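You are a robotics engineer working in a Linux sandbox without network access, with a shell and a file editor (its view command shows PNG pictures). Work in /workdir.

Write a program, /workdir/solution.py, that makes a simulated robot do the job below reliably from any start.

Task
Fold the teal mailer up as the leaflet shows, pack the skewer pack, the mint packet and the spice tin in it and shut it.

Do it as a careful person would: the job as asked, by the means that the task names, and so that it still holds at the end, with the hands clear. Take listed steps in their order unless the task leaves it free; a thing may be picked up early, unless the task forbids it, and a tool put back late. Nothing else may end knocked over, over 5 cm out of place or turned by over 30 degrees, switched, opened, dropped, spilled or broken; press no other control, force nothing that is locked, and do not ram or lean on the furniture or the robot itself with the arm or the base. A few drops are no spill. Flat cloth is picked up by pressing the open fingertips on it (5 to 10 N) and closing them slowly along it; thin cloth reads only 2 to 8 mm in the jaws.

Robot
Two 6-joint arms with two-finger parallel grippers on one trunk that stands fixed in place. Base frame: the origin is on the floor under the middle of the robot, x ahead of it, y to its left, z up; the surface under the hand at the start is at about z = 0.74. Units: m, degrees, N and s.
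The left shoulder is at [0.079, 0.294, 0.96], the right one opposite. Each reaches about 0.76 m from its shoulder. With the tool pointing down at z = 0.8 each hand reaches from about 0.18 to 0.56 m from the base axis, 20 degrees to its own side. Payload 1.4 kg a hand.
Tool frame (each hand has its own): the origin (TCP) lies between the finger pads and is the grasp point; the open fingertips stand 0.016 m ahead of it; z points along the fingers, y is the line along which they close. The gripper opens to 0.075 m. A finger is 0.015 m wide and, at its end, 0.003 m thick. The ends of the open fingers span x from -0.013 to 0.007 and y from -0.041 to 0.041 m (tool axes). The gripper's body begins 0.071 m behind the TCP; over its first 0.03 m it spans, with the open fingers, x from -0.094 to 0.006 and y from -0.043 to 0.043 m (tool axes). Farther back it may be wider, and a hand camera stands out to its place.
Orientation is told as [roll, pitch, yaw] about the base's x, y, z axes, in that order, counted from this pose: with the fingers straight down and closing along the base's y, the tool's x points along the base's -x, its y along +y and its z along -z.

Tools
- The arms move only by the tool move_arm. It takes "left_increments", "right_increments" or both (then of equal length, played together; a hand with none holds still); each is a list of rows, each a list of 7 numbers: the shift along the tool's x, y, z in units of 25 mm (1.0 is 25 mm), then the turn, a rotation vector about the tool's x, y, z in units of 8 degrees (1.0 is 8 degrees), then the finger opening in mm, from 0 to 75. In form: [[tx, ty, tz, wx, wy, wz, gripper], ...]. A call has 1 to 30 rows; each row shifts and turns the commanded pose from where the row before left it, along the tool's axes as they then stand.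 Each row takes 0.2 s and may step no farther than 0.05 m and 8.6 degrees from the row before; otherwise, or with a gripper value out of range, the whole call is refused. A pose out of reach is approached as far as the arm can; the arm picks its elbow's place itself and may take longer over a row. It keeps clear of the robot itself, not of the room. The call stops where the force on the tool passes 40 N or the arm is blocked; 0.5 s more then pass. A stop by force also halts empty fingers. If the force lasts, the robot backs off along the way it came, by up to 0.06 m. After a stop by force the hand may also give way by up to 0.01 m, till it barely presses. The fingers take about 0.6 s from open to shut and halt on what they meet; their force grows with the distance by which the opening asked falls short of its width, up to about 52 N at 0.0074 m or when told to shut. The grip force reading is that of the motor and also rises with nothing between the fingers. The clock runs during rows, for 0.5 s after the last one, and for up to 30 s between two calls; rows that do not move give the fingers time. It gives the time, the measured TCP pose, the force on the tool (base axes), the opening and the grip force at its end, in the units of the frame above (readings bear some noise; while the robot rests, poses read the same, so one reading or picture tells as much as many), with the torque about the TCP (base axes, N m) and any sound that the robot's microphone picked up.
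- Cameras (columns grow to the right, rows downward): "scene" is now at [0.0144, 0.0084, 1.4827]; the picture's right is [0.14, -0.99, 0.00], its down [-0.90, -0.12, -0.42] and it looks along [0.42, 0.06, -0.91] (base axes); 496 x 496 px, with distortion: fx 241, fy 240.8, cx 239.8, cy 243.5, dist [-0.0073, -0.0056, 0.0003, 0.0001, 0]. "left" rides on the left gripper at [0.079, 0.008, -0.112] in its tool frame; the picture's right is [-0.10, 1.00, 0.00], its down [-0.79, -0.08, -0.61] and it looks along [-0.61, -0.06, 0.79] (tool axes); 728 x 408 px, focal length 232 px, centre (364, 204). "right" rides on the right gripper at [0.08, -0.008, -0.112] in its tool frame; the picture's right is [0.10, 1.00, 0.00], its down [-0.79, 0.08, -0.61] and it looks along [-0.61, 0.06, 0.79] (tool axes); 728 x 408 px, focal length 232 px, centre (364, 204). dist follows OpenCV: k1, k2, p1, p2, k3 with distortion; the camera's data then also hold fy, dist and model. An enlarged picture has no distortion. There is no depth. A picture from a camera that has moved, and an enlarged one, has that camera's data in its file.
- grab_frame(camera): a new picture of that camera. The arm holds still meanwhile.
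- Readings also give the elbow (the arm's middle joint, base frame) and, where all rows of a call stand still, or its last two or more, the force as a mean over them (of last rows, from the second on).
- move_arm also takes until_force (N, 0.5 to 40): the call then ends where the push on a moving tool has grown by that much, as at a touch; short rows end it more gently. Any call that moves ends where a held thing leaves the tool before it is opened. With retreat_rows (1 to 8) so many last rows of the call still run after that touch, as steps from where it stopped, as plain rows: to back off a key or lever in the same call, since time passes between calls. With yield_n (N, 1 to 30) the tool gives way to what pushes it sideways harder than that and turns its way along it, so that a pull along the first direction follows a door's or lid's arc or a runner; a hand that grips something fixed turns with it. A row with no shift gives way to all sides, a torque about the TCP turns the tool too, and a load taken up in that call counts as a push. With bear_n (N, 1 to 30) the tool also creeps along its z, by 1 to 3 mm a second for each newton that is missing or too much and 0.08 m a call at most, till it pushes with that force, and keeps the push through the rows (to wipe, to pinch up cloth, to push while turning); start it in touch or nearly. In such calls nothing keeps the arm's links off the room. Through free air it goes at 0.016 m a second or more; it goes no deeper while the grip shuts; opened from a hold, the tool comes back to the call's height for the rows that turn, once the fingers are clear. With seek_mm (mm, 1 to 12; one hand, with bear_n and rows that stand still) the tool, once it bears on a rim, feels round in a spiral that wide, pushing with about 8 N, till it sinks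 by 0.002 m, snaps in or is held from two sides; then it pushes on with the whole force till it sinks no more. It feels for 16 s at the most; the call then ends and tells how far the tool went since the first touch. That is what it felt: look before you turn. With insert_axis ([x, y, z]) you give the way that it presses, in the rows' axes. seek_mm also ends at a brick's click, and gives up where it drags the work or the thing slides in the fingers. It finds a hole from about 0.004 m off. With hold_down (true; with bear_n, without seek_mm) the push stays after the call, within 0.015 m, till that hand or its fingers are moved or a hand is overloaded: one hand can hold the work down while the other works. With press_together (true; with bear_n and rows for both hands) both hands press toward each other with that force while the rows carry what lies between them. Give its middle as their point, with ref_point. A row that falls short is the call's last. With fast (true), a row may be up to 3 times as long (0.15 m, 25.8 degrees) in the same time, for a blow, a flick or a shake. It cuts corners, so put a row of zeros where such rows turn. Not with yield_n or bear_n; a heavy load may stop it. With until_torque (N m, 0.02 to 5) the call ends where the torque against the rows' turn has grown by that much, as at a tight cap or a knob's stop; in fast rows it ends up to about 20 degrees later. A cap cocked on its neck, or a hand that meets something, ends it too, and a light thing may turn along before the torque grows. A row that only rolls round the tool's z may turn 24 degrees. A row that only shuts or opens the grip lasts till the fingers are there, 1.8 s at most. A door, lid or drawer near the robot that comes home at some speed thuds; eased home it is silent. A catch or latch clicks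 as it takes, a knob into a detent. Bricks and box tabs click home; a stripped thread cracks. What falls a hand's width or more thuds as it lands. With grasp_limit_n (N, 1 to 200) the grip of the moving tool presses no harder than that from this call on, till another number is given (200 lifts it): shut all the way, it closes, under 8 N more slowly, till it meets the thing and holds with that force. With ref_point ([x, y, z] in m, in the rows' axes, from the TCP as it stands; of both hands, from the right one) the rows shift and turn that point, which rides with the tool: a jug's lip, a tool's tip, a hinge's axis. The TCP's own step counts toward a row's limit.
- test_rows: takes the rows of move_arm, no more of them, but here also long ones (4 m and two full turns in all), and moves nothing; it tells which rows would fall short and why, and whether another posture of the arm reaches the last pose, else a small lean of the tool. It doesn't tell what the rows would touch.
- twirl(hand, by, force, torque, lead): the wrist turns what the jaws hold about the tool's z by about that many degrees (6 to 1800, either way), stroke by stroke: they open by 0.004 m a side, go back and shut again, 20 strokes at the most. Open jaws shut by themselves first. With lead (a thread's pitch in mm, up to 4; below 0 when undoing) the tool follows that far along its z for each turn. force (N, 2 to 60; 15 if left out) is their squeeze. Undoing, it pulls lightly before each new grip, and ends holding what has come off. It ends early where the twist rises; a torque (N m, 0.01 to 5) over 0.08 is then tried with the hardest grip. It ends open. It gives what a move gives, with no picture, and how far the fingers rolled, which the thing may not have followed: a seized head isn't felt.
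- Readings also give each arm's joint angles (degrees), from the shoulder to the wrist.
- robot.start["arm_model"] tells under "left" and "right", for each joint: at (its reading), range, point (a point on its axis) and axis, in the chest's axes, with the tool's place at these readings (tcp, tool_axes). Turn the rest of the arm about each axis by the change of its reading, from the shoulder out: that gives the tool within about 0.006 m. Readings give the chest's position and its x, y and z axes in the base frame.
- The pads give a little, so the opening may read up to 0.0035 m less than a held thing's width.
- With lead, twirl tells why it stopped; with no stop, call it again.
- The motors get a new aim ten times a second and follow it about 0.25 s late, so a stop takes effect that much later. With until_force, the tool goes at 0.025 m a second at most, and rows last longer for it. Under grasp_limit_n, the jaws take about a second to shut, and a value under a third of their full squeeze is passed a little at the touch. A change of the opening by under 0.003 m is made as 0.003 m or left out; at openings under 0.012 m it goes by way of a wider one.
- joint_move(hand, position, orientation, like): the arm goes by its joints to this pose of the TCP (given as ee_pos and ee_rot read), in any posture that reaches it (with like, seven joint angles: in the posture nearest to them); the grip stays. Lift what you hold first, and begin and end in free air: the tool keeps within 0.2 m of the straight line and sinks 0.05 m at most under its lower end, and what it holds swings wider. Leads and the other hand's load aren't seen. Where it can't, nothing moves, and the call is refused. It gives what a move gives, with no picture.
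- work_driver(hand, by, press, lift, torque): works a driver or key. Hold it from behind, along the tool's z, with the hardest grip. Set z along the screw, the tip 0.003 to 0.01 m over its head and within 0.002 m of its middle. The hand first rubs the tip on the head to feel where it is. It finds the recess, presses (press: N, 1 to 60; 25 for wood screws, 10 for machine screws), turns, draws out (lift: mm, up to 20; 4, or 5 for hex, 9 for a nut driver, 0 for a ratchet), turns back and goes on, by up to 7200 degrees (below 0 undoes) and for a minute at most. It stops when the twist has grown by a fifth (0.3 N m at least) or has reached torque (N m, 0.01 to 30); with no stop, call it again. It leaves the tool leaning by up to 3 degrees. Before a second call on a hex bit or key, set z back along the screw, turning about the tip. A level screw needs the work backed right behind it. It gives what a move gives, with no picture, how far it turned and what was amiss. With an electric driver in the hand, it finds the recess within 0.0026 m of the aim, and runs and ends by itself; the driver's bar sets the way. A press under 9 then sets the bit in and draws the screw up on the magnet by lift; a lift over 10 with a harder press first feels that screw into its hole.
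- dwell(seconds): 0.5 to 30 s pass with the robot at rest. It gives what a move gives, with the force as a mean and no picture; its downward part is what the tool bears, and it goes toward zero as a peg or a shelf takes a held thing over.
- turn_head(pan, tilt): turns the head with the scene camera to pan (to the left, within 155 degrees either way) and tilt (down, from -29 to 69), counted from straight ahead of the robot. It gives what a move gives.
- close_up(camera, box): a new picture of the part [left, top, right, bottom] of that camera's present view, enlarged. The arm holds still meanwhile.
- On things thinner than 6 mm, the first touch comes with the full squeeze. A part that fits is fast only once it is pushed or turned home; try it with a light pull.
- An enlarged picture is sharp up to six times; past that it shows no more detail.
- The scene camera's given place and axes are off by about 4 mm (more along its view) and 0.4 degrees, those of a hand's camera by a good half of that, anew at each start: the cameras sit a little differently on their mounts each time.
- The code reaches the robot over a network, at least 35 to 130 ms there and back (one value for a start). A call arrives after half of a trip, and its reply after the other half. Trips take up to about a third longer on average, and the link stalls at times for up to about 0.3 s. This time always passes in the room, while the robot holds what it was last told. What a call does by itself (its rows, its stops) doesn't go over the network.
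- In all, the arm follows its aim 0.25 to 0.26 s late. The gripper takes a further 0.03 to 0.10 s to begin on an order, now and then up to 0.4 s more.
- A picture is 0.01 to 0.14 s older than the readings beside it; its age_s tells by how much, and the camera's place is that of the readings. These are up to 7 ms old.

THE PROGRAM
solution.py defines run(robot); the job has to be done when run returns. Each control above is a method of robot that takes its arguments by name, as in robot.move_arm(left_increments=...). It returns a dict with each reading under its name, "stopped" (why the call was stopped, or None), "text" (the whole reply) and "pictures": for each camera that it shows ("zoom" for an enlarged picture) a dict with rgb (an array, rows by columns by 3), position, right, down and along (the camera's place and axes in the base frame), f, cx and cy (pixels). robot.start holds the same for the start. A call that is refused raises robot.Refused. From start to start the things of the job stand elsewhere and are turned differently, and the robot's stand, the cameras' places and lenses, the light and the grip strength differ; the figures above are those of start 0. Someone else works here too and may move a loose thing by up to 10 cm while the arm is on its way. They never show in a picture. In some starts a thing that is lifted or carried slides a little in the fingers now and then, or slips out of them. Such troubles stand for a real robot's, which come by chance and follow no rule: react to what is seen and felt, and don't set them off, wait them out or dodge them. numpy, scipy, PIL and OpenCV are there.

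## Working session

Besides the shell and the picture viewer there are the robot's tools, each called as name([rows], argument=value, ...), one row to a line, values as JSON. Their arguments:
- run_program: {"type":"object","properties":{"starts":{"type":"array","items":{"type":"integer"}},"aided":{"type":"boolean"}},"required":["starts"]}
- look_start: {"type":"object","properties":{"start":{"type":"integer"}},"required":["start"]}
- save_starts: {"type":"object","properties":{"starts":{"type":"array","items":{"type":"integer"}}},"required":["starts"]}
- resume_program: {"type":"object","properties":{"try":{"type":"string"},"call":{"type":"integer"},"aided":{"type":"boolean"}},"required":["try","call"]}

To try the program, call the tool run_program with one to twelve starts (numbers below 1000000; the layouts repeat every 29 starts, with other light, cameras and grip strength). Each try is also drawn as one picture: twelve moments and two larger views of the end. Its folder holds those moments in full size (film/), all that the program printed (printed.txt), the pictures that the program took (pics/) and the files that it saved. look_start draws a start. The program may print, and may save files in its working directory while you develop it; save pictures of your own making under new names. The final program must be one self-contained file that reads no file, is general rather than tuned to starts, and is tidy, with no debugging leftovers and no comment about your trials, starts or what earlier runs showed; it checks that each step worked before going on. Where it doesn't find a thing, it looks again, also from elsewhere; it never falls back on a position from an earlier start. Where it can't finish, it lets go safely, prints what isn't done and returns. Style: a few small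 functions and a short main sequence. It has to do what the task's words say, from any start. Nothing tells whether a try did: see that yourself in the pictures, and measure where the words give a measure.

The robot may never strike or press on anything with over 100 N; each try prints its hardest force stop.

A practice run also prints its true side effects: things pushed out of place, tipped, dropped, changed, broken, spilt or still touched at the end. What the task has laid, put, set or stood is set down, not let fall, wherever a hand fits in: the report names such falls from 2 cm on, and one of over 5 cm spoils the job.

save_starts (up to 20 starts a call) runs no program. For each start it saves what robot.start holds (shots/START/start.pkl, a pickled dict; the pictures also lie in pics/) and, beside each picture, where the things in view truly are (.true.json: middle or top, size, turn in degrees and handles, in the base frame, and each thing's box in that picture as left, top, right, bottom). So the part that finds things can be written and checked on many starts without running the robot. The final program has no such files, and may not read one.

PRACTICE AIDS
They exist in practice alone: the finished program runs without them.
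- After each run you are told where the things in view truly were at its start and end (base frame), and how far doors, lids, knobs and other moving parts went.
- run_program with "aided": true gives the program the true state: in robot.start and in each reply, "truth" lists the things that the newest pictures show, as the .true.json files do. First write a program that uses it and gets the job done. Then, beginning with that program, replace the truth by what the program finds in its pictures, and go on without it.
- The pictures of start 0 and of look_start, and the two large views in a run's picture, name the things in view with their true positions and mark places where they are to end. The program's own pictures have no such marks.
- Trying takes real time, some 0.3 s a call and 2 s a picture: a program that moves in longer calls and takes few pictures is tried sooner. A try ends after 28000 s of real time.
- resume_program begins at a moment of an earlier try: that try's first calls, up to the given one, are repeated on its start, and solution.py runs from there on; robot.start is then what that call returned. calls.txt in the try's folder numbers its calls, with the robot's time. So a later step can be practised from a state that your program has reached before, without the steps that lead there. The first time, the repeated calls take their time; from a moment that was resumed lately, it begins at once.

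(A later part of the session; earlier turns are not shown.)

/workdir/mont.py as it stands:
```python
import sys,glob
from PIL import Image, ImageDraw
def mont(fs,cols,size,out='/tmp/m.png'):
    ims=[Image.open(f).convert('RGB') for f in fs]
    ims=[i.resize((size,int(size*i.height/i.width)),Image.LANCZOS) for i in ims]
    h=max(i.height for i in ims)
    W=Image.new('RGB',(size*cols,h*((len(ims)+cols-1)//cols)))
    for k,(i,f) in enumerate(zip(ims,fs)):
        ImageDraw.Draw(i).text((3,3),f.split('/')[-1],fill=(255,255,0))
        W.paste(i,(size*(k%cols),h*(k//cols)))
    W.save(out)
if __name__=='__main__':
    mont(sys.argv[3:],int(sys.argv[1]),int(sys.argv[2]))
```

View /tmp/m.png

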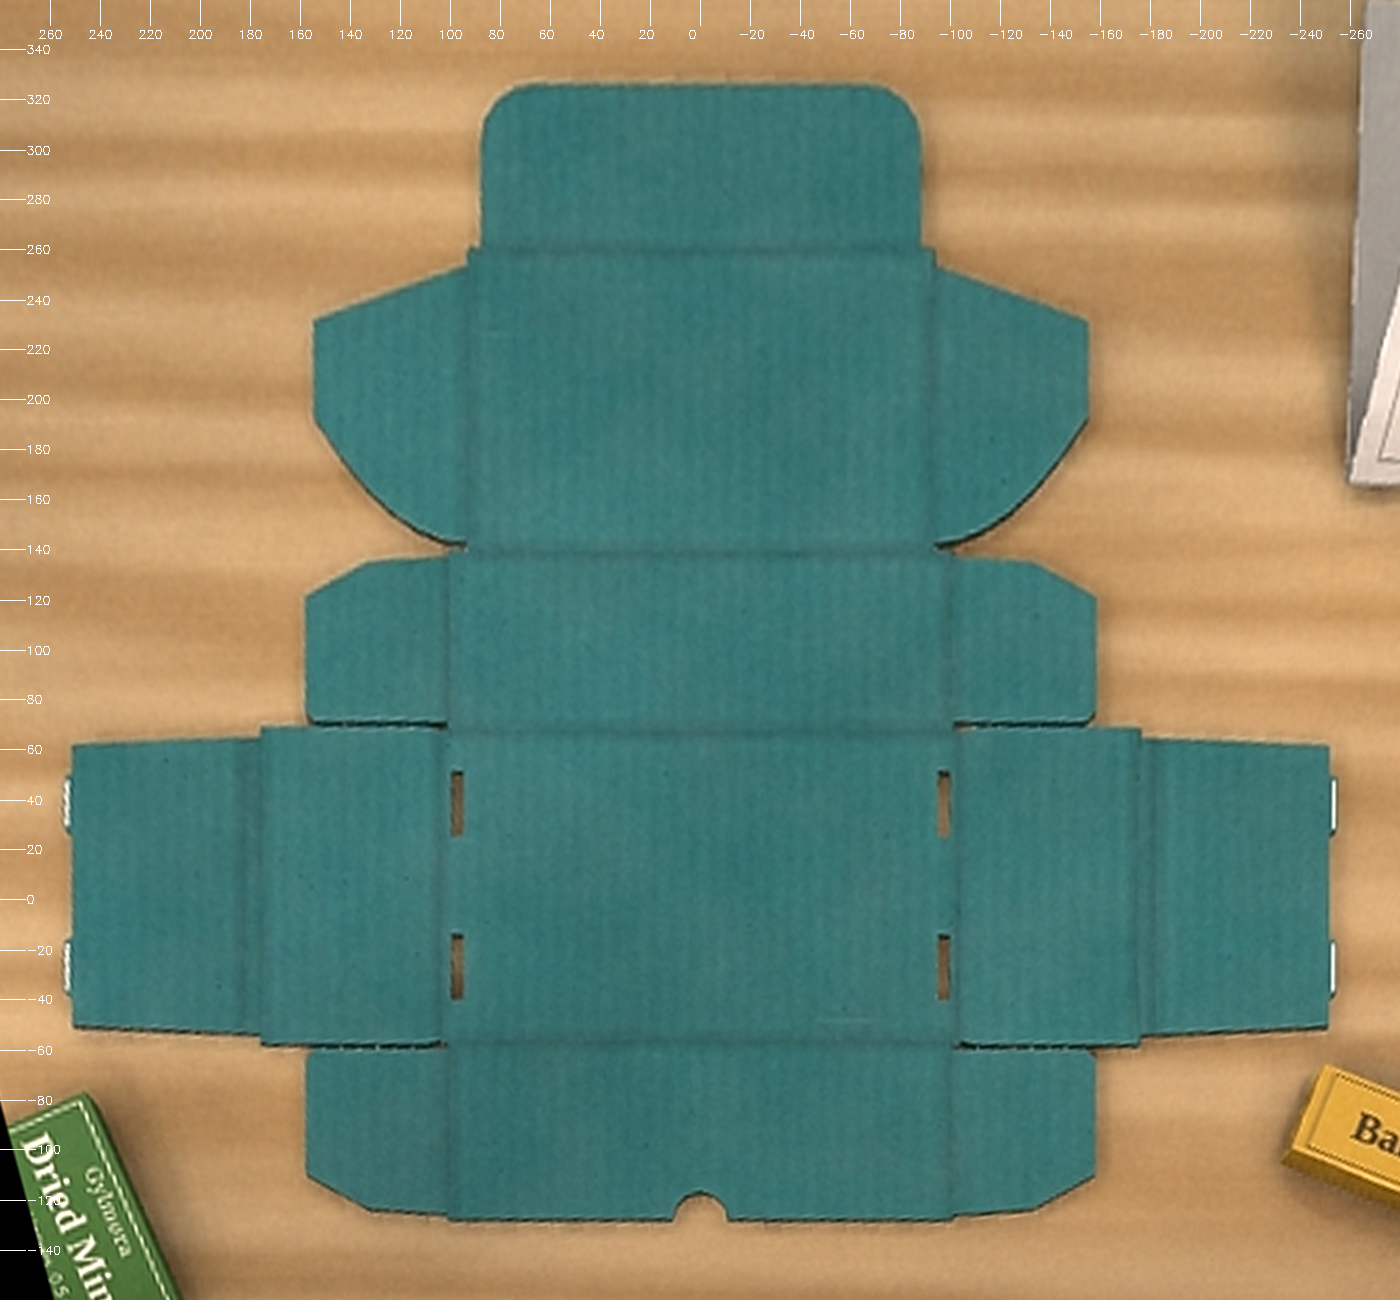

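```bash
mkdir -p /workdir/dev; cd /workdir
cat > dev/kin.py <<'E'
import numpy as np, pickle, time
from scipy.spatial.transform import Rotation as Rot
DOWN = np.diag([-1.0, 1.0, -1.0])
JOINTS = [0, 1, 3, 4, 5, 6]
def rv(v): return Rot.from_rotvec(v).as_matrix()
def logR(R): return Rot.from_matrix(R).as_rotvec()
def T_of(p, R):
    T = np.eye(4); T[:3, :3] = R; T[:3, 3] = p; return T
def rpy(a): return Rot.from_euler('xyz', a, degrees=True).as_matrix() @ DOWN
def to_rpy(R): return Rot.from_matrix(R @ DOWN).as_euler('xyz', degrees=True)
def read_pose(r, h): return T_of(r[h+'_ee_pos'], rpy(r[h+'_ee_rot']))
def skew(a): return np.array([[0,-a[2],a[1]],[a[2],0,-a[0]],[-a[1],a[0],0]])
class Chain:
    def __init__(s, start, h):
        m = start['arm_model'][h]; c = np.array(start['chest position'])
        s.at = np.radians(m['at'])[JOINTS]
        s.range = np.radians(m['range'])[JOINTS]
        s.point = np.array(m['point'])[JOINTS] + c
        s.axis = np.array(m['axis'])[JOINTS]; s.axis /= np.linalg.norm(s.axis, axis=1)[:, None]
        s.K = [skew(a) for a in s.axis]
        s.tool = T_of(np.array(m['tcp']) + c, Rot.from_matrix(np.array(m['tool_axes']).T).as_matrix())
    def fk(s, q, jac=False, pts=False):
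        R = np.eye(3); t = np.zeros(3); A = []; P = []
        for i in range(6):
            A.append(R @ s.axis[i]); P.append(R @ s.point[i] + t)
            d = q[i] - s.at[i]; K = s.K[i]
            Ri = np.eye(3) + np.sin(d) * K + (1 - np.cos(d)) * K @ K
            t = t + R @ (s.point[i] - Ri @ s.point[i]); R = R @ Ri
        T = T_of(t, R) @ s.tool
        if pts: return T, np.array(P)
        if not jac: return T
        A = np.array(A)
        return T, np.vstack([np.cross(A, T[:3, 3] - np.array(P)).T, A.T])
    def ik(s, T, q, n=40):
        q = np.array(q, float); W = np.array([1, 1, 1, .2, .2, .2])
        for _ in range(n):
            F, J = s.fk(q, True)
            e = np.r_[T[:3, 3] - F[:3, 3], logR(T[:3, :3] @ F[:3, :3].T)] * W
            if np.abs(e).max() < 1e-5: break
            J = J * W[:, None]
            dq = np.linalg.solve(J.T @ J + 1e-5 * np.eye(6), J.T @ e)
            q = np.clip(q + dq * min(1, 0.4 / np.abs(dq).max()), s.range[:, 0], s.range[:, 1])
        return q, np.linalg.norm(e)
def lerp(A, B, t):
    return T_of(A[:3, 3] + t * (B[:3, 3] - A[:3, 3]), A[:3, :3] @ rv(t * logR(A[:3, :3].T @ B[:3, :3])))
def dist(A, B): return np.linalg.norm(A[:3, 3] - B[:3, 3]), np.degrees(np.linalg.norm(logR(A[:3, :3].T @ B[:3, :3])))
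def row(A, B, w):
    return [*map(float, A[:3, :3].T @ (B[:3, 3] - A[:3, 3]) / 0.025), *map(float, np.degrees(logR(A[:3, :3].T @ B[:3, :3])) / 8), float(w)]
def line(A, B, step=0.03, turn=7.0):
    d, a = dist(A, B); n = max(1, int(np.ceil(max(d / step, a / turn))))
    return [lerp(A, B, (i + 1) / n) for i in range(n)]
E
cat > dev/e1.py <<'E'
def run(robot):
    rng = np.random.default_rng(1)
    cmd = {h: read_pose(robot.start, h) for h in ('left', 'right')}
    log = [('start', robot.start)]
    def go(tg, step=0.03, w=0):
        P = {h: line(cmd[h], T, step) for h, T in tg.items()}
        n = max(map(len, P.values())); kw = {}
        for h in P:
            Ts = [cmd[h]] + [lerp(cmd[h], tg[h], (i+1)/n) for i in range(n)]
            kw[h+'_increments'] = [row(a, b, w) for a, b in zip(Ts, Ts[1:])]
            cmd[h] = tg[h]
        r = robot.move_arm(**kw)
        log.append(('move', dict(cmd), r))
        if r['stopped']: print(r['stopped'])
        return r
    c = np.array([t for t in robot.start['truth'] if t['name'] == 'teal mailer'][0]['centre'])
    for h, o, s in (('left', 'right', 1), ('right', 'left', -1)):
        go({o: T_of([0.25, -s*0.42, 1.0], rpy([0, 0, -s*30]))})
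        for k in range(12):
            p = c + [rng.uniform(-.1, .06), s*rng.uniform(0, .15), rng.uniform(0.12, 0.2)]
            T = T_of(p, rpy([-s*rng.uniform(-10, 45), rng.uniform(-25, 15), -s*rng.uniform(-20, 80)]))
            go({h: T})
            log.append(('pic', h, robot.grab_frame(camera=h)))
            for j in range(2):
                go({h: T_of(cmd[h][:3, 3] + rng.normal(0, .012, 3), rv(rng.normal(0, .03, 3)) @ cmd[h][:3, :3])}, 0.008)
    pickle.dump(log, open('log.pkl', 'wb'))
E
cat dev/kin.py dev/e1.py > solution.py
```

```text
(no output)
```

run_program(starts=[0,5], aided=true)

```text
start 0: the program ran to its end; ended at 113 s after 98 calls; force stops 0; side effects: none; picture: runs/005_start0/film.png
truly, at the start (base frame, m): teal mailer middle [0.424, 0.016, 0.741], turned -90.0 degrees; skewer pack middle [0.3, -0.295, 0.748], turned -112.0 degrees; teal mailer inside top [0.428, 0.016, 0.743], turned -90.0 degrees; mint packet middle [0.284, 0.262, 0.748], turned -157.0 degrees; spice tin middle [0.228, 0.411, 0.748], turned -64.0 degrees; teal mailer left front ear middle [0.329, 0.144, 0.741], turned to -0.0 degrees (shut 90.0, open 0.0); teal mailer front wall middle [0.327, 0.017, 0.741], turned to 0.0 degrees (shut 90.0, open 0.0); teal mailer right front ear middle [0.327, -0.111, 0.741], turned to -0.0 degrees (shut 90.0, open 0.0); teal mailer left wall top middle [0.425, 0.194, 0.741], turned to 0.0 degrees (shut 90.0, open 0.0); teal mailer left inner wall middle [0.425, 0.232, 0.741], turned to 0.0 degrees (shut 90.0, open 0.0); teal mailer left outer wall middle [0.425, 0.155, 0.741], turned to 0.0 degrees (shut 90.0, open 0.0); teal mailer right outer wall middle [0.423, -0.123, 0.741], turned to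 0.0 degrees (shut 90.0, open 0.0); teal mailer right wall top middle [0.423, -0.162, 0.741], turned to 0.0 degrees (shut 90.0, open 0.0); teal mailer left back ear middle [0.52, 0.143, 0.741], turned to 0.0 degrees (shut 90.0, open 0.0); teal mailer right inner wall middle [0.422, -0.2, 0.741], turned to 0.0 degrees (shut 90.0, open 0.0); teal mailer right back ear middle [0.519, -0.112, 0.741], turned to 0.0 degrees (shut 90.0, open 0.0)
truly, at the end (base frame, m): teal mailer middle [0.424, 0.016, 0.741], turned -90.0 degrees; skewer pack middle [0.3, -0.295, 0.748], turned -112.0 degrees; teal mailer inside top [0.428, 0.016, 0.743], turned -90.0 degrees; mint packet middle [0.284, 0.262, 0.748], turned -157.0 degrees; spice tin middle [0.228, 0.411, 0.748], turned -64.0 degrees; teal mailer back wall middle [0.521, 0.015, 0.741], turned to -0.0 degrees (shut 90.0, open 0.0); teal mailer right outer wall middle [0.423, -0.123, 0.741], turned to 0.0 degrees (shut 90.0, open 0.0); teal mailer right back ear middle [0.519, -0.112, 0.741], turned to 0.0 degrees (shut 90.0, open 0.0); teal mailer right wall top middle [0.423, -0.162, 0.741], turned to 0.0 degrees (shut 90.0, open 0.0); teal mailer front wall middle [0.327, 0.017, 0.741], turned to 0.0 degrees (shut 90.0, open 0.0); teal mailer right front ear middle [0.327, -0.111, 0.741], turned to -0.0 degrees (shut 90.0, open 0.0); teal mailer right inner wall middle [0.422, -0.2, 0.741], turned to 0.0 degrees (shut 90.0, open 0.0); teal mailer lid middle [0.616, 0.015, 0.741], turned to -0.0 degrees (shut 90.0, open 0.0); teal mailer right lid wing middle [0.616, -0.104, 0.741], turned to 0.0 degrees (shut 90.0, open 0.0); teal mailer left back ear middle [0.52, 0.143, 0.741], turned to 0.0 degrees (shut 90.0,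 open 0.0); teal mailer left outer wall middle [0.425, 0.155, 0.741], turned to 0.0 degrees (shut 90.0, open 0.0)
truly, parts that move: teal mailer left front ear turns from 90 (shut) to 0 (open) degrees: -0 at the start, -0 to -0 on the way, -0 at the end; teal mailer front wall turns from 90 (shut) to 0 (open) degrees: 0 at the start, 0 to 0 on the way, 0 at the end; teal mailer right front ear turns from 90 (shut) to 0 (open) degrees: -0 at the start, -0 to -0 on the way, -0 at the end; teal mailer left wall top turns from 90 (shut) to 0 (open) degrees: 0 at the start, 0 to 0 on the way, 0 at the end; teal mailer left inner wall turns from 90 (shut) to 0 (open) degrees: 0 at the start, 0 to 0 on the way, 0 at the end; teal mailer left outer wall turns from 90 (shut) to 0 (open) degrees: 0 at the start, 0 to 0 on the way, 0 at the end; teal mailer right outer wall turns from 90 (shut) to 0 (open) degrees: 0 at the start, 0 to 0 on the way, 0 at the end; teal mailer right wall top turns from 90 (shut) to 0 (open) degrees: 0 at the start, 0 to 0 on the way, 0 at the end

start 5: the program ran to its end; ended at 115 s after 98 calls; force stops 0; side effects: none; picture: runs/005_start5/film.png
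truly, at the start (base frame, m): teal mailer middle [0.432, -0.043, 0.741], turned -80.0 degrees; skewer pack middle [0.382, -0.407, 0.748], turned 131.0 degrees; teal mailer inside top [0.436, -0.042, 0.743], turned -80.0 degrees; mint packet middle [0.415, 0.325, 0.748], turned 6.0 degrees; spice tin middle [0.584, 0.208, 0.748], turned -37.0 degrees; teal mailer front wall middle [0.337, -0.06, 0.741], turned to 0.0 degrees (shut 90.0, open 0.0); teal mailer right front ear middle [0.36, -0.185, 0.741], turned to -0.0 degrees (shut 90.0, open 0.0); teal mailer left front ear middle [0.315, 0.066, 0.741], turned to -0.0 degrees (shut 90.0, open 0.0); teal mailer right outer wall middle [0.457, -0.179, 0.741], turned to 0.0 degrees (shut 90.0, open 0.0); teal mailer left inner wall middle [0.393, 0.17, 0.741], turned to 0.0 degrees (shut 90.0, open 0.0); teal mailer left wall top middle [0.4, 0.132, 0.741], turned to 0.0 degrees (shut 90.0, open 0.0); teal mailer left outer wall middle [0.407, 0.094, 0.741], turned to 0.0 degrees (shut 90.0, open 0.0); teal mailer right wall top middle [0.464, -0.218, 0.741], turned to 0.0 degrees (shut 90.0, open 0.0); teal mailer right inner wall middle [0.47, -0.255, 0.741], turned to 0.0 degrees (shut 90.0, open 0.0); teal mailer right back ear middle [0.549, -0.151, 0.741], turned to 0.0 degrees (shut 90.0, open 0.0); teal mailer back wall middle [0.527, -0.025, 0.741], turned to -0.0 degrees (shut 90.0, open 0.0)
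truly, at the end (base frame, m): teal mailer middle [0.432, -0.043, 0.741], turned -80.0 degrees; teal mailer inside top [0.436, -0.042, 0.743], turned -80.0 degrees; mint packet middle [0.415, 0.325, 0.748], turned 6.0 degrees; spice tin middle [0.584, 0.208, 0.748], turned -37.0 degrees; teal mailer back wall middle [0.527, -0.025, 0.741], turned to -0.0 degrees (shut 90.0, open 0.0); teal mailer right outer wall middle [0.457, -0.179, 0.741], turned to 0.0 degrees (shut 90.0, open 0.0); teal mailer right back ear middle [0.549, -0.151, 0.741], turned to 0.0 degrees (shut 90.0, open 0.0); teal mailer front wall middle [0.337, -0.06, 0.741], turned to 0.0 degrees (shut 90.0, open 0.0); teal mailer right wall top middle [0.464, -0.218, 0.741], turned to 0.0 degrees (shut 90.0, open 0.0); teal mailer right front ear middle [0.36, -0.185, 0.741], turned to -0.0 degrees (shut 90.0, open 0.0); teal mailer lid middle [0.621, -0.008, 0.741], turned to -0.0 degrees (shut 90.0, open 0.0); teal mailer right inner wall middle [0.47, -0.255, 0.741], turned to 0.0 degrees (shut 90.0, open 0.0); teal mailer right lid wing middle [0.643, -0.125, 0.741], turned to 0.0 degrees (shut 90.0, open 0.0); teal mailer left back ear middle [0.503, 0.1, 0.741], turned to 0.0 degrees (shut 90.0, open 0.0); teal mailer left outer wall middle [0.407, 0.094, 0.741], turned to 0.0 degrees (shut 90.0, open 0.0); teal mailer left front ear middle [0.315, 0.066, 0.741], turned to -0.0 degrees (shut 90.0, open 0.0)
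truly, parts that move: teal mailer front wall turns from 90 (shut) to 0 (open) degrees: 0 at the start, 0 to 0 on the way, 0 at the end; teal mailer right front ear turns from 90 (shut) to 0 (open) degrees: -0 at the start, -0 to -0 on the way, -0 at the end; teal mailer left front ear turns from 90 (shut) to 0 (open) degrees: -0 at the start, -0 to -0 on the way, -0 at the end; teal mailer right outer wall turns from 90 (shut) to 0 (open) degrees: 0 at the start, 0 to 0 on the way, 0 at the end; teal mailer left inner wall turns from 90 (shut) to 0 (open) degrees: 0 at the start, 0 to 0 on the way, 0 at the end; teal mailer left wall top turns from 90 (shut) to 0 (open) degrees: 0 at the start, 0 to 0 on the way, 0 at the end; teal mailer left outer wall turns from 90 (shut) to 0 (open) degrees: 0 at the start, 0 to 0 on the way, 0 at the end; teal mailer right wall top turns from 90 (shut) to 0 (open) degrees: 0 at the start, 0 to 0 on the way, 0 at the end
```

```bash
cd /workdir; ls runs runs/*5 | tail -20
```

```text
runs:
003_start0
004_start0
005_start0
005_start5

runs/005_start5:
calls.txt
film
film.png
log.pkl
pics
printed.txt
solution.py
```

```bash
cd /workdir; cat > dev/an1.py <<'E'
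import sys; sys.path.insert(0,'dev')
from kin import *
np.set_printoptions(precision=2,suppress=True,linewidth=200)
for run in ['005_start0','005_start5']:
    log=pickle.load(open(f'runs/{run}/log.pkl','rb')); st=log[0][1]
    for h in ('left','right'):
        ch=Chain(st,h); prev=np.radians(st[h+'_joint angles'])[JOINTS]; D=[]; fk=[]
        for e in log[1:]:
            if e[0]!='move': continue
            q=np.radians(e[2][h+'_joint angles'])[JOINTS]
            qc,err=ch.ik(e[1][h],q)
            fk.append(dist(ch.fk(q),read_pose(e[2],h)))
            if np.abs(q-prev).max()>0.003: D.append(np.degrees(np.r_[q-prev,qc-q]))
            prev=q
        D=np.array(D); print(run,h,'fk err',np.mean(fk,0)*[1000,1])
        for j in range(6):
            a=D[D[:,j]>0.5,6+j]; b=D[D[:,j]<-0.5,6+j]
            print('  j',j,'pos %.2f+-%.2f neg %.2f+-%.2f'%(a.mean(),a.std(),b.mean(),b.std()),len(a),len(b))
        if run=='005_start0' and h=='left': print(D[:14])
E
python3 dev/an1.py; python3 mont.py 3 600 $(ls runs/005_start0/pics/*left.png | tail -6) $(ls runs/005_start0/pics/*right.png | tail -3)
```

```text
005_start0 left fk err [0.49 0.08]
  j 0 pos -3.66+-2.27 neg -9.70+-12.14 13 14
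  j 1 pos 14.11+-11.64 neg 12.86+-12.80 13 15
  j 2 pos -17.56+-16.41 neg -22.30+-17.57 16 14
  j 3 pos 4.78+-6.72 neg 6.93+-5.31 11 17
  j 4 pos -3.36+-5.91 neg -6.73+-7.39 10 16
  j 5 pos -7.94+-11.88 neg -8.98+-9.26 15 17
[[ -9.3   21.8   -5.1  -14.6  -41.3  -35.3   -0.39   0.98  -1.14  -0.4   -2.5   -1.94]
 [ -0.9   -0.1    0.4   -0.2   -1.2   -1.2   -0.34  -1.13   0.83  -0.38  -0.81  -0.58]
 [  0.2   -0.5    3.    -1.1    0.    -0.1    0.28  -1.77   0.73  -1.17   0.19  -0.  ]
 [ 34.    -3.1  -18.6   14.8   33.5  -15.9    0.24   1.27  -1.01   1.06   1.09  -0.92]
 [  4.9   -0.5    2.7   -0.8    0.4    3.5    0.39  -0.71   0.58  -0.94   0.06   1.08]
 [  0.     8.5  -13.6    5.8    0.9    0.8   -0.18   1.44  -1.47   1.45   0.86   0.83]
 [-17.5   17.9  -17.7   12.1  -11.4   14.    -2.9    6.57  -8.52   0.9   -3.2    3.02]
 [  0.9    0.6   -1.1    0.2   -0.4    0.8   -2.38   9.07 -13.45   0.7   -2.83   2.82]
 [  0.     0.     0.     0.     0.     0.2   -4.21  22.84 -43.37   0.7   -3.81  -0.63]
 [-13.   -50.6   69.2  -41.4  -14.7   19.7   -5.05   4.65  -5.27   3.38  -3.85   1.69]
 [ -1.6    0.5    1.4   -2.9   -2.5    0.    -4.76   6.02  -5.35   4.6   -3.55  -0.68]
 [ -1.8    4.6   -0.2   -0.2   -0.7   -2.9   -4.49   5.68  -5.71   4.97  -2.89  -0.45]
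 [ 18.8   41.1  -59.5   43.7   21.4  -29.8   -3.08  22.2  -43.59   1.5    0.26  -4.89]
 [  1.5   -0.3    0.5    0.     2.1   -0.3   -3.06  13.73 -30.83   1.5   -0.13  -4.35]]
005_start0 right fk err [0.5  0.08]
  j 0 pos 1.06+-1.19 neg -0.02+-0.22 11 14
  j 1 pos 5.63+-3.48 neg 0.25+-1.01 13 11
  j 2 pos -3.31+-2.66 neg -9.20+-7.36 15 16
  j 3 pos 1.53+-4.07 neg 1.24+-2.32 14 20
  j 4 pos 0.82+-0.59 neg -1.51+-1.10 14 11
  j 5 pos 0.00+-1.66 neg -3.21+-4.35 13 19
005_start5 left fk err [0.38 0.08]
  j 0 pos -14.03+-7.24 neg -13.28+-14.16 10 14
  j 1 pos 22.17+-16.42 neg 24.58+-11.00 15 10
  j 2 pos -30.58+-18.00 neg -33.15+-24.54 17 14
  j 3 pos 9.54+-10.21 neg 13.40+-11.60 15 16
  j 4 pos -12.83+-9.66 neg -11.79+-18.68 10 16
  j 5 pos 10.15+-11.00 neg 10.50+-15.05 12 20
005_start5 right fk err [0.36 0.07]
  j 0 pos 0.46+-0.97 neg -0.81+-0.36 9 15
  j 1 pos 3.02+-2.58 neg -0.69+-1.74 14 11
  j 2 pos -0.90+-2.84 neg -3.90+-4.52 15 16
  j 3 pos 0.58+-2.93 neg 0.05+-1.76 15 19
  j 4 pos 0.23+-0.66 neg -1.50+-1.18 13 13
  j 5 pos -1.70+-3.50 neg -5.06+-4.72 12 16
```

View /tmp/m.png

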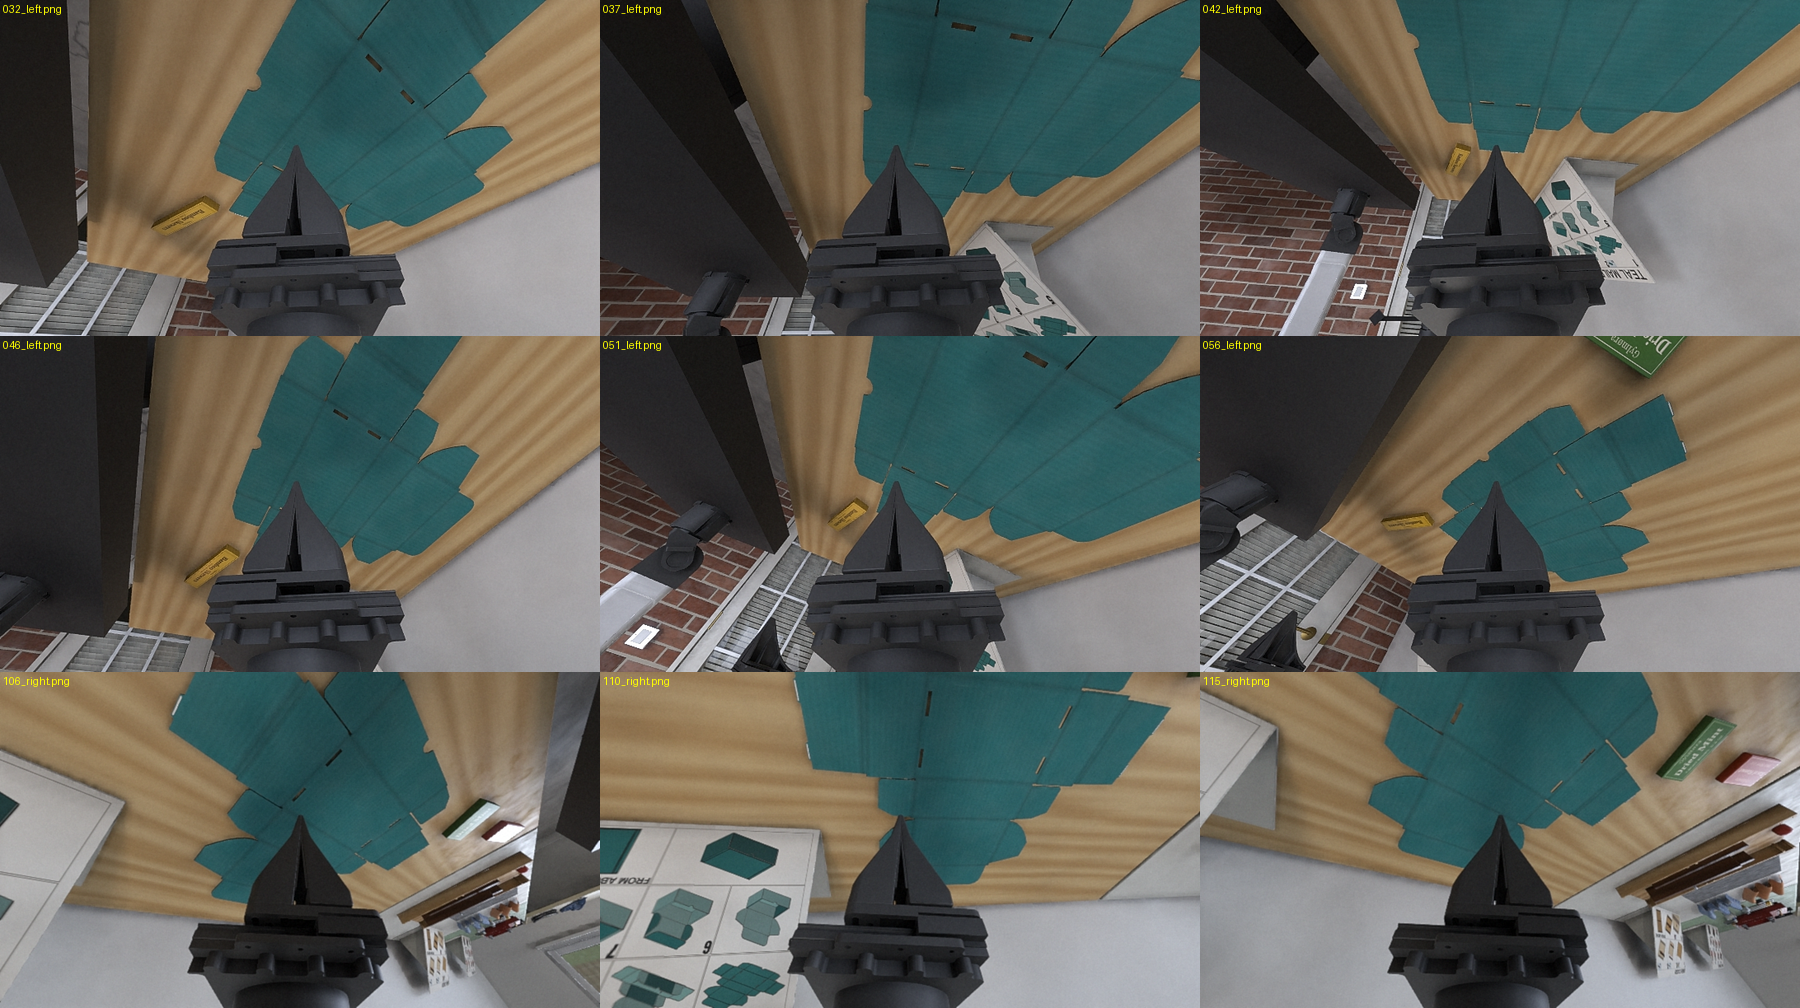

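```bash
cd /workdir; cat > dev/an2.py <<'E'
import sys; sys.path.insert(0,'dev')
from kin import *
np.set_printoptions(precision=3,suppress=True,linewidth=200)
log=pickle.load(open(f'runs/005_start0/log.pkl','rb')); st=log[0][1]
keys=set()
n=0
h='left';ch=Chain(st,h)
for e in log[1:20]:
    if e[0]!='move': continue
    r=e[2]
    new=[k for k in r if k not in st and k not in keys]; keys|=set(new)
    qc,err=ch.ik(e[1][h],np.radians(r[h+'_joint angles'])[JOINTS])
    print(e[1][h][:3,3],r[h+'_ee_pos'],r[h+'_joint angles'],np.degrees(qc).round(1),round(err,4),[(k,r[k]) for k in new if k!='truth'])
    extra=[l for l in r['text'].split('\n') if l.split(':')[0] not in r]
    if extra: print(extra)
E
python3 dev/an2.py
```

```text
[0.331 0.211 0.95 ] [0.3315, 0.2111, 0.9503] [16.0, 13.4, 0.0, 96.4, 71.1, 90.2, 15.4] [16.  13.4 96.5 71.1 90.2 15.4] 0.0 [("right joints allow a turn about the tool's z of", [130.0, -120.0])]
[0.406 0.159 0.873] [0.3982, 0.1616, 0.8712] [6.7, 35.2, 0.0, 91.3, 56.5, 48.9, -19.9] [  6.3  36.2  90.2  56.1  46.4 -21.8] 0.0 [("left joints allow a turn about the tool's z of", [100.0, -140.0])]
[0.399 0.166 0.877] [0.3997, 0.1648, 0.8722] [5.8, 35.1, 0.0, 91.7, 56.3, 47.7, -21.1] [  5.5  34.   92.5  55.9  46.9 -21.7] 0.0 []
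[0.391 0.164 0.871] [0.3878, 0.1647, 0.8645] [6.0, 34.6, 0.0, 94.7, 55.2, 47.7, -21.2] [  6.3  32.8  95.4  54.   47.9 -21.2] 0.0 []
[0.357 0.055 0.921] [0.3548, 0.0533, 0.9246] [40.0, 31.5, 0.0, 76.1, 70.0, 81.2, -37.1] [ 40.2  32.8  75.1  71.1  82.3 -38. ] 0.0 []
[0.324 0.033 0.919] [0.3251, 0.0351, 0.9174] [44.9, 31.0, 0.0, 78.8, 69.2, 81.6, -33.6] [ 45.3  30.3  79.4  68.3  81.7 -32.5] 0.0 []
[0.349 0.019 0.914] [0.3482, 0.0157, 0.9176] [44.9, 39.5, 0.0, 65.2, 75.0, 82.5, -32.8] [ 44.7  40.9  63.7  76.5  83.4 -32. ] 0.0 []
[0.409 0.085 0.866] [0.401, 0.0782, 0.875] [27.4, 57.4, 0.0, 47.5, 87.1, 71.1, -18.8] [ 24.5  64.   39.   88.   67.9 -15.8] 0.0245 [('left hand out of reach, approached as far as the arm can', 'row 7 (row 7: joint 4 at its end (1 is at the shoulder); short by 0.015 m and 6.0 degrees)')]
[0.408 0.074 0.865] [0.3985, 0.0699, 0.8754] [28.3, 58.0, 0.0, 46.4, 87.3, 70.7, -18.0] [ 25.9  67.1  32.9  88.   67.9 -15.2] 0.0398 []
[0.415 0.084 0.869] [0.3983, 0.0694, 0.8755] [28.3, 58.0, 0.0, 46.4, 87.3, 70.7, -17.8] [ 24.1  80.8   3.   88.   66.9 -18.4] 0.0951 []
[0.337 0.144 0.93 ] [0.3143, 0.1329, 0.9232] [15.3, 7.4, 0.0, 115.6, 45.9, 56.0, 1.9] [ 10.2  12.  110.3  49.3  52.1   3.6] 0.0 []
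[0.338 0.148 0.918] [0.3198, 0.1334, 0.9194] [13.7, 7.9, 0.0, 117.0, 43.0, 53.5, 1.9] [  8.9  13.9 111.6  47.6  50.    1.2] 0.0 []
[0.341 0.157 0.898] [0.3228, 0.1426, 0.8979] [11.9, 12.5, 0.0, 116.8, 42.8, 52.8, -1.0] [  7.4  18.2 111.1  47.8  49.9  -1.4] 0.0 []
[0.392 0.104 0.863] [0.3704, 0.0883, 0.8674] [30.7, 53.6, 0.0, 57.3, 86.5, 74.2, -30.8] [ 27.6  75.8  13.7  88.   74.5 -35.7] 0.1191 []
```

```bash
cd /workdir; cat > dev/an3.py <<'E'
import sys; sys.path.insert(0,'dev')
from kin import *
st=pickle.load(open('shots/0/start.pkl','rb')); ch=Chain(st,'left')
print('radial dist from J1 axis: range of outward tilt (camera toward the shoulder)')
for z in (0.76,0.83,0.9,0.97):
    out=[]
    for d in np.arange(0.15,0.72,0.05):
        ok=[]
        for t in range(-40,91,5):
            T=T_of([0.06+d,0.3,z],rpy([0,-t,0]))
            q,e=ch.ik(T,np.radians([0,30,80,60-t,90,0]),60)
            if e<1e-3: ok.append(t)
        out.append('%.2f:%s'%(d,(min(ok),max(ok)) if ok else None))
    print(z,' '.join(out))
T,P=ch.fk(np.radians([0,0,90,0,90,0]),pts=True); print(T.round(3)); print(P.round(4))
E
python3 dev/an3.py
cat > dev/vis.py <<'E'
import cv2
def half_outline():
    arc = [(-131.5 + 11*np.cos(a), 11*np.sin(a)) for a in np.linspace(0, np.pi/2, 5)]
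    return arc + [(-131.5,100),(-129.5,101),(-128,132),(-113,157),(-64,157),(-63,174),(-59,174.5),(-58.5,181),(-56,249),
      (56,249),(58.5,181),(59,174.5),(63,174),(64,157),(113,157),(128,132),(130,100),(135,93),(138,103),(142,112),(149,122),(160,135),(175,146.5),(187,153.5),(224,153.5),(247,93),(252,92),(253,87.5),(300,87.5),(310,83),(316,76),(318,67),(318,0)]
def outline(step=4.0):
    h = half_outline(); P = np.array(h + [(u,-v) for u,v in h[-2:0:-1]])
    pts=[]; nrm=[]
    for a,b in zip(P, np.roll(P,-1,0)):
        L=np.linalg.norm(b-a); n=int(L/step)
        for i in range(n):
            pts.append(a+(b-a)*(i+.5)/n); nrm.append([-(b-a)[1]/L,(b-a)[0]/L])
    return P/1000, np.array(pts)/1000, np.array(nrm)
def cam_T(p): return T_of(p['position'], Rot.from_matrix(np.array([p['right'],p['down'],p['along']]).T).as_matrix())
def project(p, X, T=None):
    T = cam_T(p) if T is None else T
    d = (np.asarray(X) - T[:3,3]) @ T[:3,:3]
    z = np.maximum(d[...,2], 1e-3); x = d[...,0]/z; y = d[...,1]/z
    if 'dist' in p:
        k1,k2,p1,p2,k3 = p['dist']; r2 = np.minimum(x*x+y*y,3); k = 1+k1*r2+k2*r2**2+k3*r2**3
        x, y = x*k+2*p1*x*y+p2*(r2+2*x*x), y*k+p1*(r2+2*y*y)+2*p2*x*y
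    return np.stack([p['cx']+p['f']*x, p['cy']+p.get('fy',p['f'])*y], -1)
def tealness(rgb):
    c = cv2.GaussianBlur(rgb.astype('f4'),(0,0),0.7)
    return (c[...,1]+c[...,2]-2*c[...,0])/(c.sum(-1)+30)
E
cat > dev/an4.py <<'E'
import sys; sys.path.insert(0,'dev')
from kin import *
exec(open('dev/vis.py').read())
from scipy.optimize import least_squares
from scipy.ndimage import map_coordinates, distance_transform_edt as edt
np.set_printoptions(precision=1,suppress=True,linewidth=200)
P,pts,nrm=outline()
res=[]
for run in ['005_start0','005_start5']:
    log=pickle.load(open(f'runs/{run}/log.pkl','rb')); st=log[0][1]
    tr={t['name']:t for t in st['truth']}; c=tr['teal mailer']['centre']; ax=tr['teal mailer left outer wall']['pivot']; bx=tr['teal mailer right outer wall']['pivot']
    d=np.subtract(tr['teal mailer left inner wall']['handles'][0],tr['teal mailer right inner wall']['handles'][0]); yaw=np.arctan2(d[1],d[0])-np.pi/2
    B=T_of([c[0],c[1],0.7425],rv([0,0,yaw]))
    X=np.c_[pts,0*pts[:,0]]@B[:3,:3].T+B[:3,3]
    ims=[]
    for i,e in enumerate(log):
        if e[0]!='pic': continue
        h=e[1]; p=e[2]['pictures'][h]; r=log[i-1][2]; E=read_pose(r,h)
        t=tealness(p['rgb']); rgb=p['rgb'].astype(int)
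        teal=t>0.15; wood=(t<-0.12)
        sd=cv2.GaussianBlur((edt(~teal)-edt(teal)).astype('f4'),(0,0),0.8)
        known=cv2.dilate((~teal&~wood).astype('u1'),np.ones((1,1)))
        gray=cv2.dilate(cv2.morphologyEx(known,cv2.MORPH_OPEN,np.ones((7,7))),np.ones((9,9)))
        C0=cam_T(p)
        def pose(x): 
            D=T_of(E[:3,3]+x[:3],rv(x[3:]))@T_of(-E[:3,3],np.eye(3)); return D@C0
        x=np.zeros(6)
        for sc in (15,6,2,1):
            uv=project(p,X,pose(x)); ok=(uv[:,0]>3)&(uv[:,0]<724)&(uv[:,1]>3)&(uv[:,1]<404)
            ok[ok]&=gray[uv[ok,1].astype(int),uv[ok,0].astype(int)]==0
            def f(x):
                uv=project(p,X[ok],pose(x))-0.5; return np.r_[map_coordinates(sd,uv.T[::-1],order=1,mode='nearest'),x[:3]*100,x[3:]*10]
            s=least_squares(f,x,loss='cauchy',f_scale=sc,x_scale=[.001]*3+[.005]*3); x=s.x
        q=np.array(r[h+'_joint angles'])[JOINTS]
        print(run,h,q,'dp',x[:3]*1000,'dr',np.degrees(x[3:]),'tool',np.degrees(E[:3,:3].T@x[3:]),ok.sum(),np.median(np.abs(s.fun)).round(2))
        res.append((run,h,r,x))
        im=p['rgb'][...,::-1].copy()
        for u,v in project(p,X,pose(x))[ok]: cv2.circle(im,(int(u),int(v)),1,(0,0,255),-1)
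        ims.append(im)
    cv2.imwrite('/tmp/m.png',np.vstack([np.hstack(ims[k:k+2]) for k in (0,4,14)]))
pickle.dump(res,open('/tmp/res.pkl','wb'))
E
python3 dev/an4.py
```

```text
radial dist from J1 axis: range of outward tilt (camera toward the shoulder)
0.76 0.15:(-40, 20) 0.20:(-40, 30) 0.25:(-40, 45) 0.30:(-40, 55) 0.35:(-30, 60) 0.40:(-20, 65) 0.45:(-10, 70) 0.50:(5, 80) 0.55:(15, 85) 0.60:(30, 90) 0.65:(40, 90) 0.70:(55, 90)
0.83 0.15:(-40, 35) 0.20:(-40, 40) 0.25:(-40, 50) 0.30:(-35, 60) 0.35:(-25, 70) 0.40:(-15, 75) 0.45:(-5, 80) 0.50:(5, 85) 0.55:(20, 90) 0.60:(30, 90) 0.65:(40, 90) 0.70:(55, 90)
0.9 0.15:(-40, 50) 0.20:(-40, 60) 0.25:(-30, 65) 0.30:(-25, 70) 0.35:(-15, 80) 0.40:(-5, 85) 0.45:(0, 85) 0.50:(10, 90) 0.55:(25, 90) 0.60:(35, 90) 0.65:(45, 90) 0.70:(60, 90)
0.97 0.15:(-20, 60) 0.20:(-20, 70) 0.25:(-15, 80) 0.30:(-10, 85) 0.35:(-5, 90) 0.40:(5, 90) 0.45:(10, 90) 0.50:(20, 90) 0.55:(30, 90) 0.60:(40, 90) 0.65:(50, 90) 0.70:(65, 90)
[[-0.     0.     1.     0.565]
 [ 0.     1.    -0.     0.3  ]
 [-1.     0.    -0.     1.24 ]
 [ 0.     0.     0.     1.   ]]
[[0.0602 0.3002 0.9192]
 [0.0802 0.3002 0.9601]
 [0.0802 0.3002 1.2241]
 [0.3252 0.3001 1.2841]
 [0.3992 0.3002 1.3237]
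 [0.4345 0.3002 1.2841]]
005_start0 left [  6.7  35.2  91.3  56.5  48.9 -19.9] dp [-3.3  1.4 -4.6] dr [-0.2 -5.2 -1. ] tool [-1.6 -2.9  4.2] 337 0.42
005_start0 left [ 40.   31.5  76.1  70.   81.2 -37.1] dp [-0.2 -6.3  1. ] dr [-2.8 -3.7 -1.1] tool [-2.9 -3.4  1.8] 254 0.34
005_start0 left [ 27.4  57.4  47.5  87.1  71.1 -18.8] dp [-1.2 -2.  -6.1] dr [-2.3 -4.9 -1.5] tool [-2.  -4.2  3.1] 272 0.37
005_start0 left [ 15.3   7.4 115.6  45.9  56.    1.9] dp [-3.8 -0.1 -1.1] dr [-0.8 -5.4 -1.3] tool [-0.2 -3.7  4.2] 407 0.48
005_start0 left [ 30.7  53.6  57.3  86.5  74.2 -30.8] dp [ 0.6 -3.9 -7.3] dr [-2.7 -4.5 -1. ] tool [-2.7 -4.   2.4] 242 0.25
005_start0 left [ 38.7  20.  109.5  38.8  94.5  44.4] dp [-5.  -6.6  2.7] dr [-2.2 -3.6 -1.4] tool [ 2.8 -3.2  1.1] 384 0.55
005_start0 left [42.9 37.5 80.1 61.9 90.6 -4.1] dp [-1.  -6.5 -0.5] dr [-2.8 -3.8 -0.9] tool [-0.8 -4.7  0.8] 305 0.29
005_start0 left [ 44.5  31.9  86.1  61.3  87.1 -30.4] dp [ 0.1 -7.   0.1] dr [-2.6 -3.6 -0.9] tool [-2.8 -3.5  1.1] 246 0.32
005_start0 left [ 29.8  41.2  58.4  74.9  67.1 -49.2] dp [ 2.7 -3.3  1.9] dr [-1.9 -4.6 -1. ] tool [-3.5 -2.3  2.9] 247 0.28
005_start0 left [ 43.3  41.2  60.4  86.6  94.3 -12.8] dp [-2.  -7.7 -2.5] dr [-3.2 -3.4 -1.2] tool [-1.3 -4.6  0.9] 327 0.27
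005_start0 left [ 34.3  51.2  47.2  86.7  71.5 -28.7] dp [-0.9 -5.7 -3.7] dr [-2.5 -4.6 -1.3] tool [-2.7 -3.7  2.8] 241 0.32
005_start0 left [31.2 14.1 98.4 69.7 77.9 -3.4] dp [-2.8 -5.1 -1.9] dr [-2.5 -4.5 -1.8] tool [-0.6 -4.6  2.8] 357 0.46
005_start0 right [36.6 51.1 39.  85.4 93.1 41.7] dp [-3.5  2.4 -1.1] dr [-0.5 -2.3 -2. ] tool [ 0.5 -2.4  2. ] 316 0.44
005_start0 right [23.6 42.4 75.3 58.8 97.8 35.3] dp [-3.3  4.   0.1] dr [-1.  -1.7 -2.1] tool [ 0.9 -1.7  2.2] 230 0.37
005_start0 right [42.1 41.5 71.5 56.3 91.5 17.5] dp [-1.3  0.5 -0.4] dr [-0.4 -2.  -2.4] tool [ 1.6 -1.7  2. ] 288 0.37
005_start0 right [17.5 41.3 86.8 32.6 55.5 31.9] dp [-2.6 -0.6 -2. ] dr [-0.9 -0.4 -1.6] tool [ 0.8 -1.5  0.9] 216 0.36
005_start0 right [35.  37.5 69.6 72.1 60.3 23.6] dp [-3.4 -0.8 -3.7] dr [-1.  -1.7 -1.7] tool [ 1.1 -2.2  1. ] 314 0.56
005_start0 right [ 35.   32.8  78.9  66.   80.2 -36.5] dp [-2.5 -2.1  0.2] dr [-0.8 -1.2 -2.4] tool [1.7 0.1 2.2] 312 0.31
005_start0 right [36.1 34.9 84.7 55.8 69.  29.2] dp [-3.1 -0.7 -3. ] dr [-1.1 -1.6 -1.3] tool [ 1.2 -1.9  0.8] 316 0.57
005_start0 right [ 26.7  53.7  53.3  86.   58.7 -48.2] dp [-1.4 -0.3 -2.4] dr [-1.6 -1.5 -1.4] tool [2.2 0.3 1.2] 232 0.3
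005_start0 right [ 23.9  54.4  51.8  73.3  73.5 -18.6] dp [-3.   0.8 -0.5] dr [-1.1 -1.  -1.6] tool [ 1.7 -0.4  1.3] 277 0.29
005_start0 right [ 18.5  43.   70.7  65.5  73.1 -20.2] dp [-2.2 -0.4  0.4] dr [-1.3 -0.9 -1.8] tool [ 1.8 -0.4  1.5] 329 0.42
005_start0 right [18.3 52.3 43.5 84.  83.1 17.8] dp [-1.3  0.3 -2.6] dr [-0.3 -1.9 -1.2] tool [ 0.3 -2.1  1. ] 261 0.46
005_start0 right [28.9 60.5 25.6 86.  78.8 -2.4] dp [-2.6 -0.1  0.9] dr [-1.  -1.6 -2.4] tool [ 2.  -1.2  2. ] 285 0.37
005_start5 left [14.4 36.9 88.8 50.3 49.3 -9.2] dp [0.3 1.2 1.5] dr [-1.7 -3.7 -2. ] tool [ 0.5 -1.9  4.1] 316 0.39
005_start5 left [ 45.1  43.7  56.   77.3  81.5 -32.5] dp [-1.8 -5.3  0.9] dr [-2.1 -1.2 -2.5] tool [-0.4 -2.   2.8] 206 0.26
005_start5 left [ 46.5  55.9  36.7  87.2  81.8 -25.8] dp [-1.7 -5.8 -0. ] dr [-2.1 -1.3 -2.8] tool [-0.4 -2.   3.1] 194 0.37
005_start5 left [ 31.4   8.  109.8  44.6  59.6 -12.9] dp [-2.5 -1.4  4.2] dr [-1.5 -3.2 -2.7] tool [ 0.1 -1.7  4.1] 364 0.41
005_start5 left [ 50.7  53.7  47.3  85.6  88.5 -38.2] dp [-2.4 -9.2 -3.5] dr [-2.2 -0.8 -1.9] tool [-0.9 -2.1  2. ] 173 0.4
005_start5 left [ 54.6  18.2 111.2  26.9 102.4  25.8] dp [-3.3 -1.9  2.5] dr [-0.3 -1.2 -3. ] tool [ 1.1 -1.3  2.8] 350 0.37
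005_start5 left [ 61.5  33.7  84.   52.1 104.  -17.6] dp [-3.3 -6.7 -0.8] dr [-1.2 -0.6 -2.3] tool [-0.1 -1.9  1.9] 213 0.27
005_start5 left [ 62.9  28.2  91.5  51.5 100.9 -44.6] dp [-4.  -6.3  1.4] dr [-0.5 -0.2 -2.6] tool [-0.4 -1.   2.4] 233 0.35
005_start5 left [ 52.3  40.1  51.7  73.2  79.7 -59.9] dp [ 2.  -9.5  9.6] dr [-1.1 -1.2 -3. ] tool [-0.6 -0.9  3.2] 156 0.34
005_start5 left [ 64.1  36.8  67.6  74.8 109.2 -22.2] dp [-6.  -6.8 -3. ] dr [-1.1  0.2 -2.6] tool [ 0.  -1.8  2.2] 235 0.26
005_start5 left [ 55.7  51.3  39.9  86.7  85.1 -38.3] dp [-3.6 -7.8  1.4] dr [-1.6 -0.7 -2.8] tool [-0.6 -1.4  2.9] 215 0.4
005_start5 left [ 49.3  12.8  96.9  64.7  89.8 -16.5] dp [-5.5 -5.8  3.1] dr [-1.8 -0.9 -3.1] tool [ 0.2 -2.   3. ] 316 0.4
005_start5 right [30.7 43.8 52.1 79.5 93.2 35.7] dp [-4.6  9.4  4.1] dr [ 0.3 -4.5 -3.6] tool [-0.3 -4.4  3.7] 292 0.69
005_start5 right [16.7 40.5 78.4 56.4 97.3 28.1] dp [-3.3  3.6  4.3] dr [ 0.1 -3.9 -3.1] tool [-0.5 -3.5  3.5] 268 0.57
005_start5 right [35.9 36.  81.2 52.8 90.4 10.9] dp [-3.9  3.1  4.2] dr [ 1.4 -3.8 -3.3] tool [ 0.9 -4.1  3.1] 280 0.69
005_start5 right [10.5 39.6 84.  39.8 53.9 22.6] dp [-2.2 -4.   3.5] dr [ 0.2 -1.8 -2.2] tool [-0.3 -2.8  0.6] 226 0.42
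005_start5 right [28.2 36.9 75.1 74.3 61.1 15.2] dp [-3.6 -1.1 -1.6] dr [ 0.1 -3.4 -2.5] tool [ 0.1 -4.1  0.8] 306 0.69
005_start5 right [ 28.4  29.2  84.2  65.4  80.3 -44.3] dp [-4.4 -0.7  5.4] dr [ 0.5 -2.6 -3. ] tool [ 2.7 -1.6  2.5] 374 0.5
005_start5 right [29.4 31.4 89.3 57.2 68.8 21.3] dp [-3.9  1.5  2.4] dr [ 0.1 -3.1 -2.4] tool [ 0.2 -3.7  1.2] 303 0.77
005_start5 right [ 20.8  50.6  58.8  86.7  60.  -52.2] dp [-2.6 -1.2 -0.2] dr [-0.9 -2.7 -2. ] tool [ 3.2 -1.   1. ] 327 0.53
005_start5 right [ 18.   51.4  56.9  73.1  74.4 -22.1] dp [-3.   0.9  3.9] dr [-0.4 -2.7 -2.6] tool [ 2.2 -2.4  1.9] 368 0.66
005_start5 right [ 12.3  41.7  72.4  66.3  74.  -23.9] dp [-3.1 -0.6  4.3] dr [-0.6 -2.8 -2.9] tool [ 2.4 -2.6  2.1] 416 1.04
005_start5 right [12.2 50.1 47.3 83.5 84.4 14.1] dp [-3.5  6.9  7.2] dr [-1.3 -3.9 -3. ] tool [ 1.  -4.2  2.7] 272 0.5
005_start5 right [24.6 59.1 29.4 86.9 78.  -9.3] dp [-0.2  4.3 15.8] dr [ 1.  -5.4 -3.5] tool [ 2.6 -5.6  2.2] 285 0.5
```

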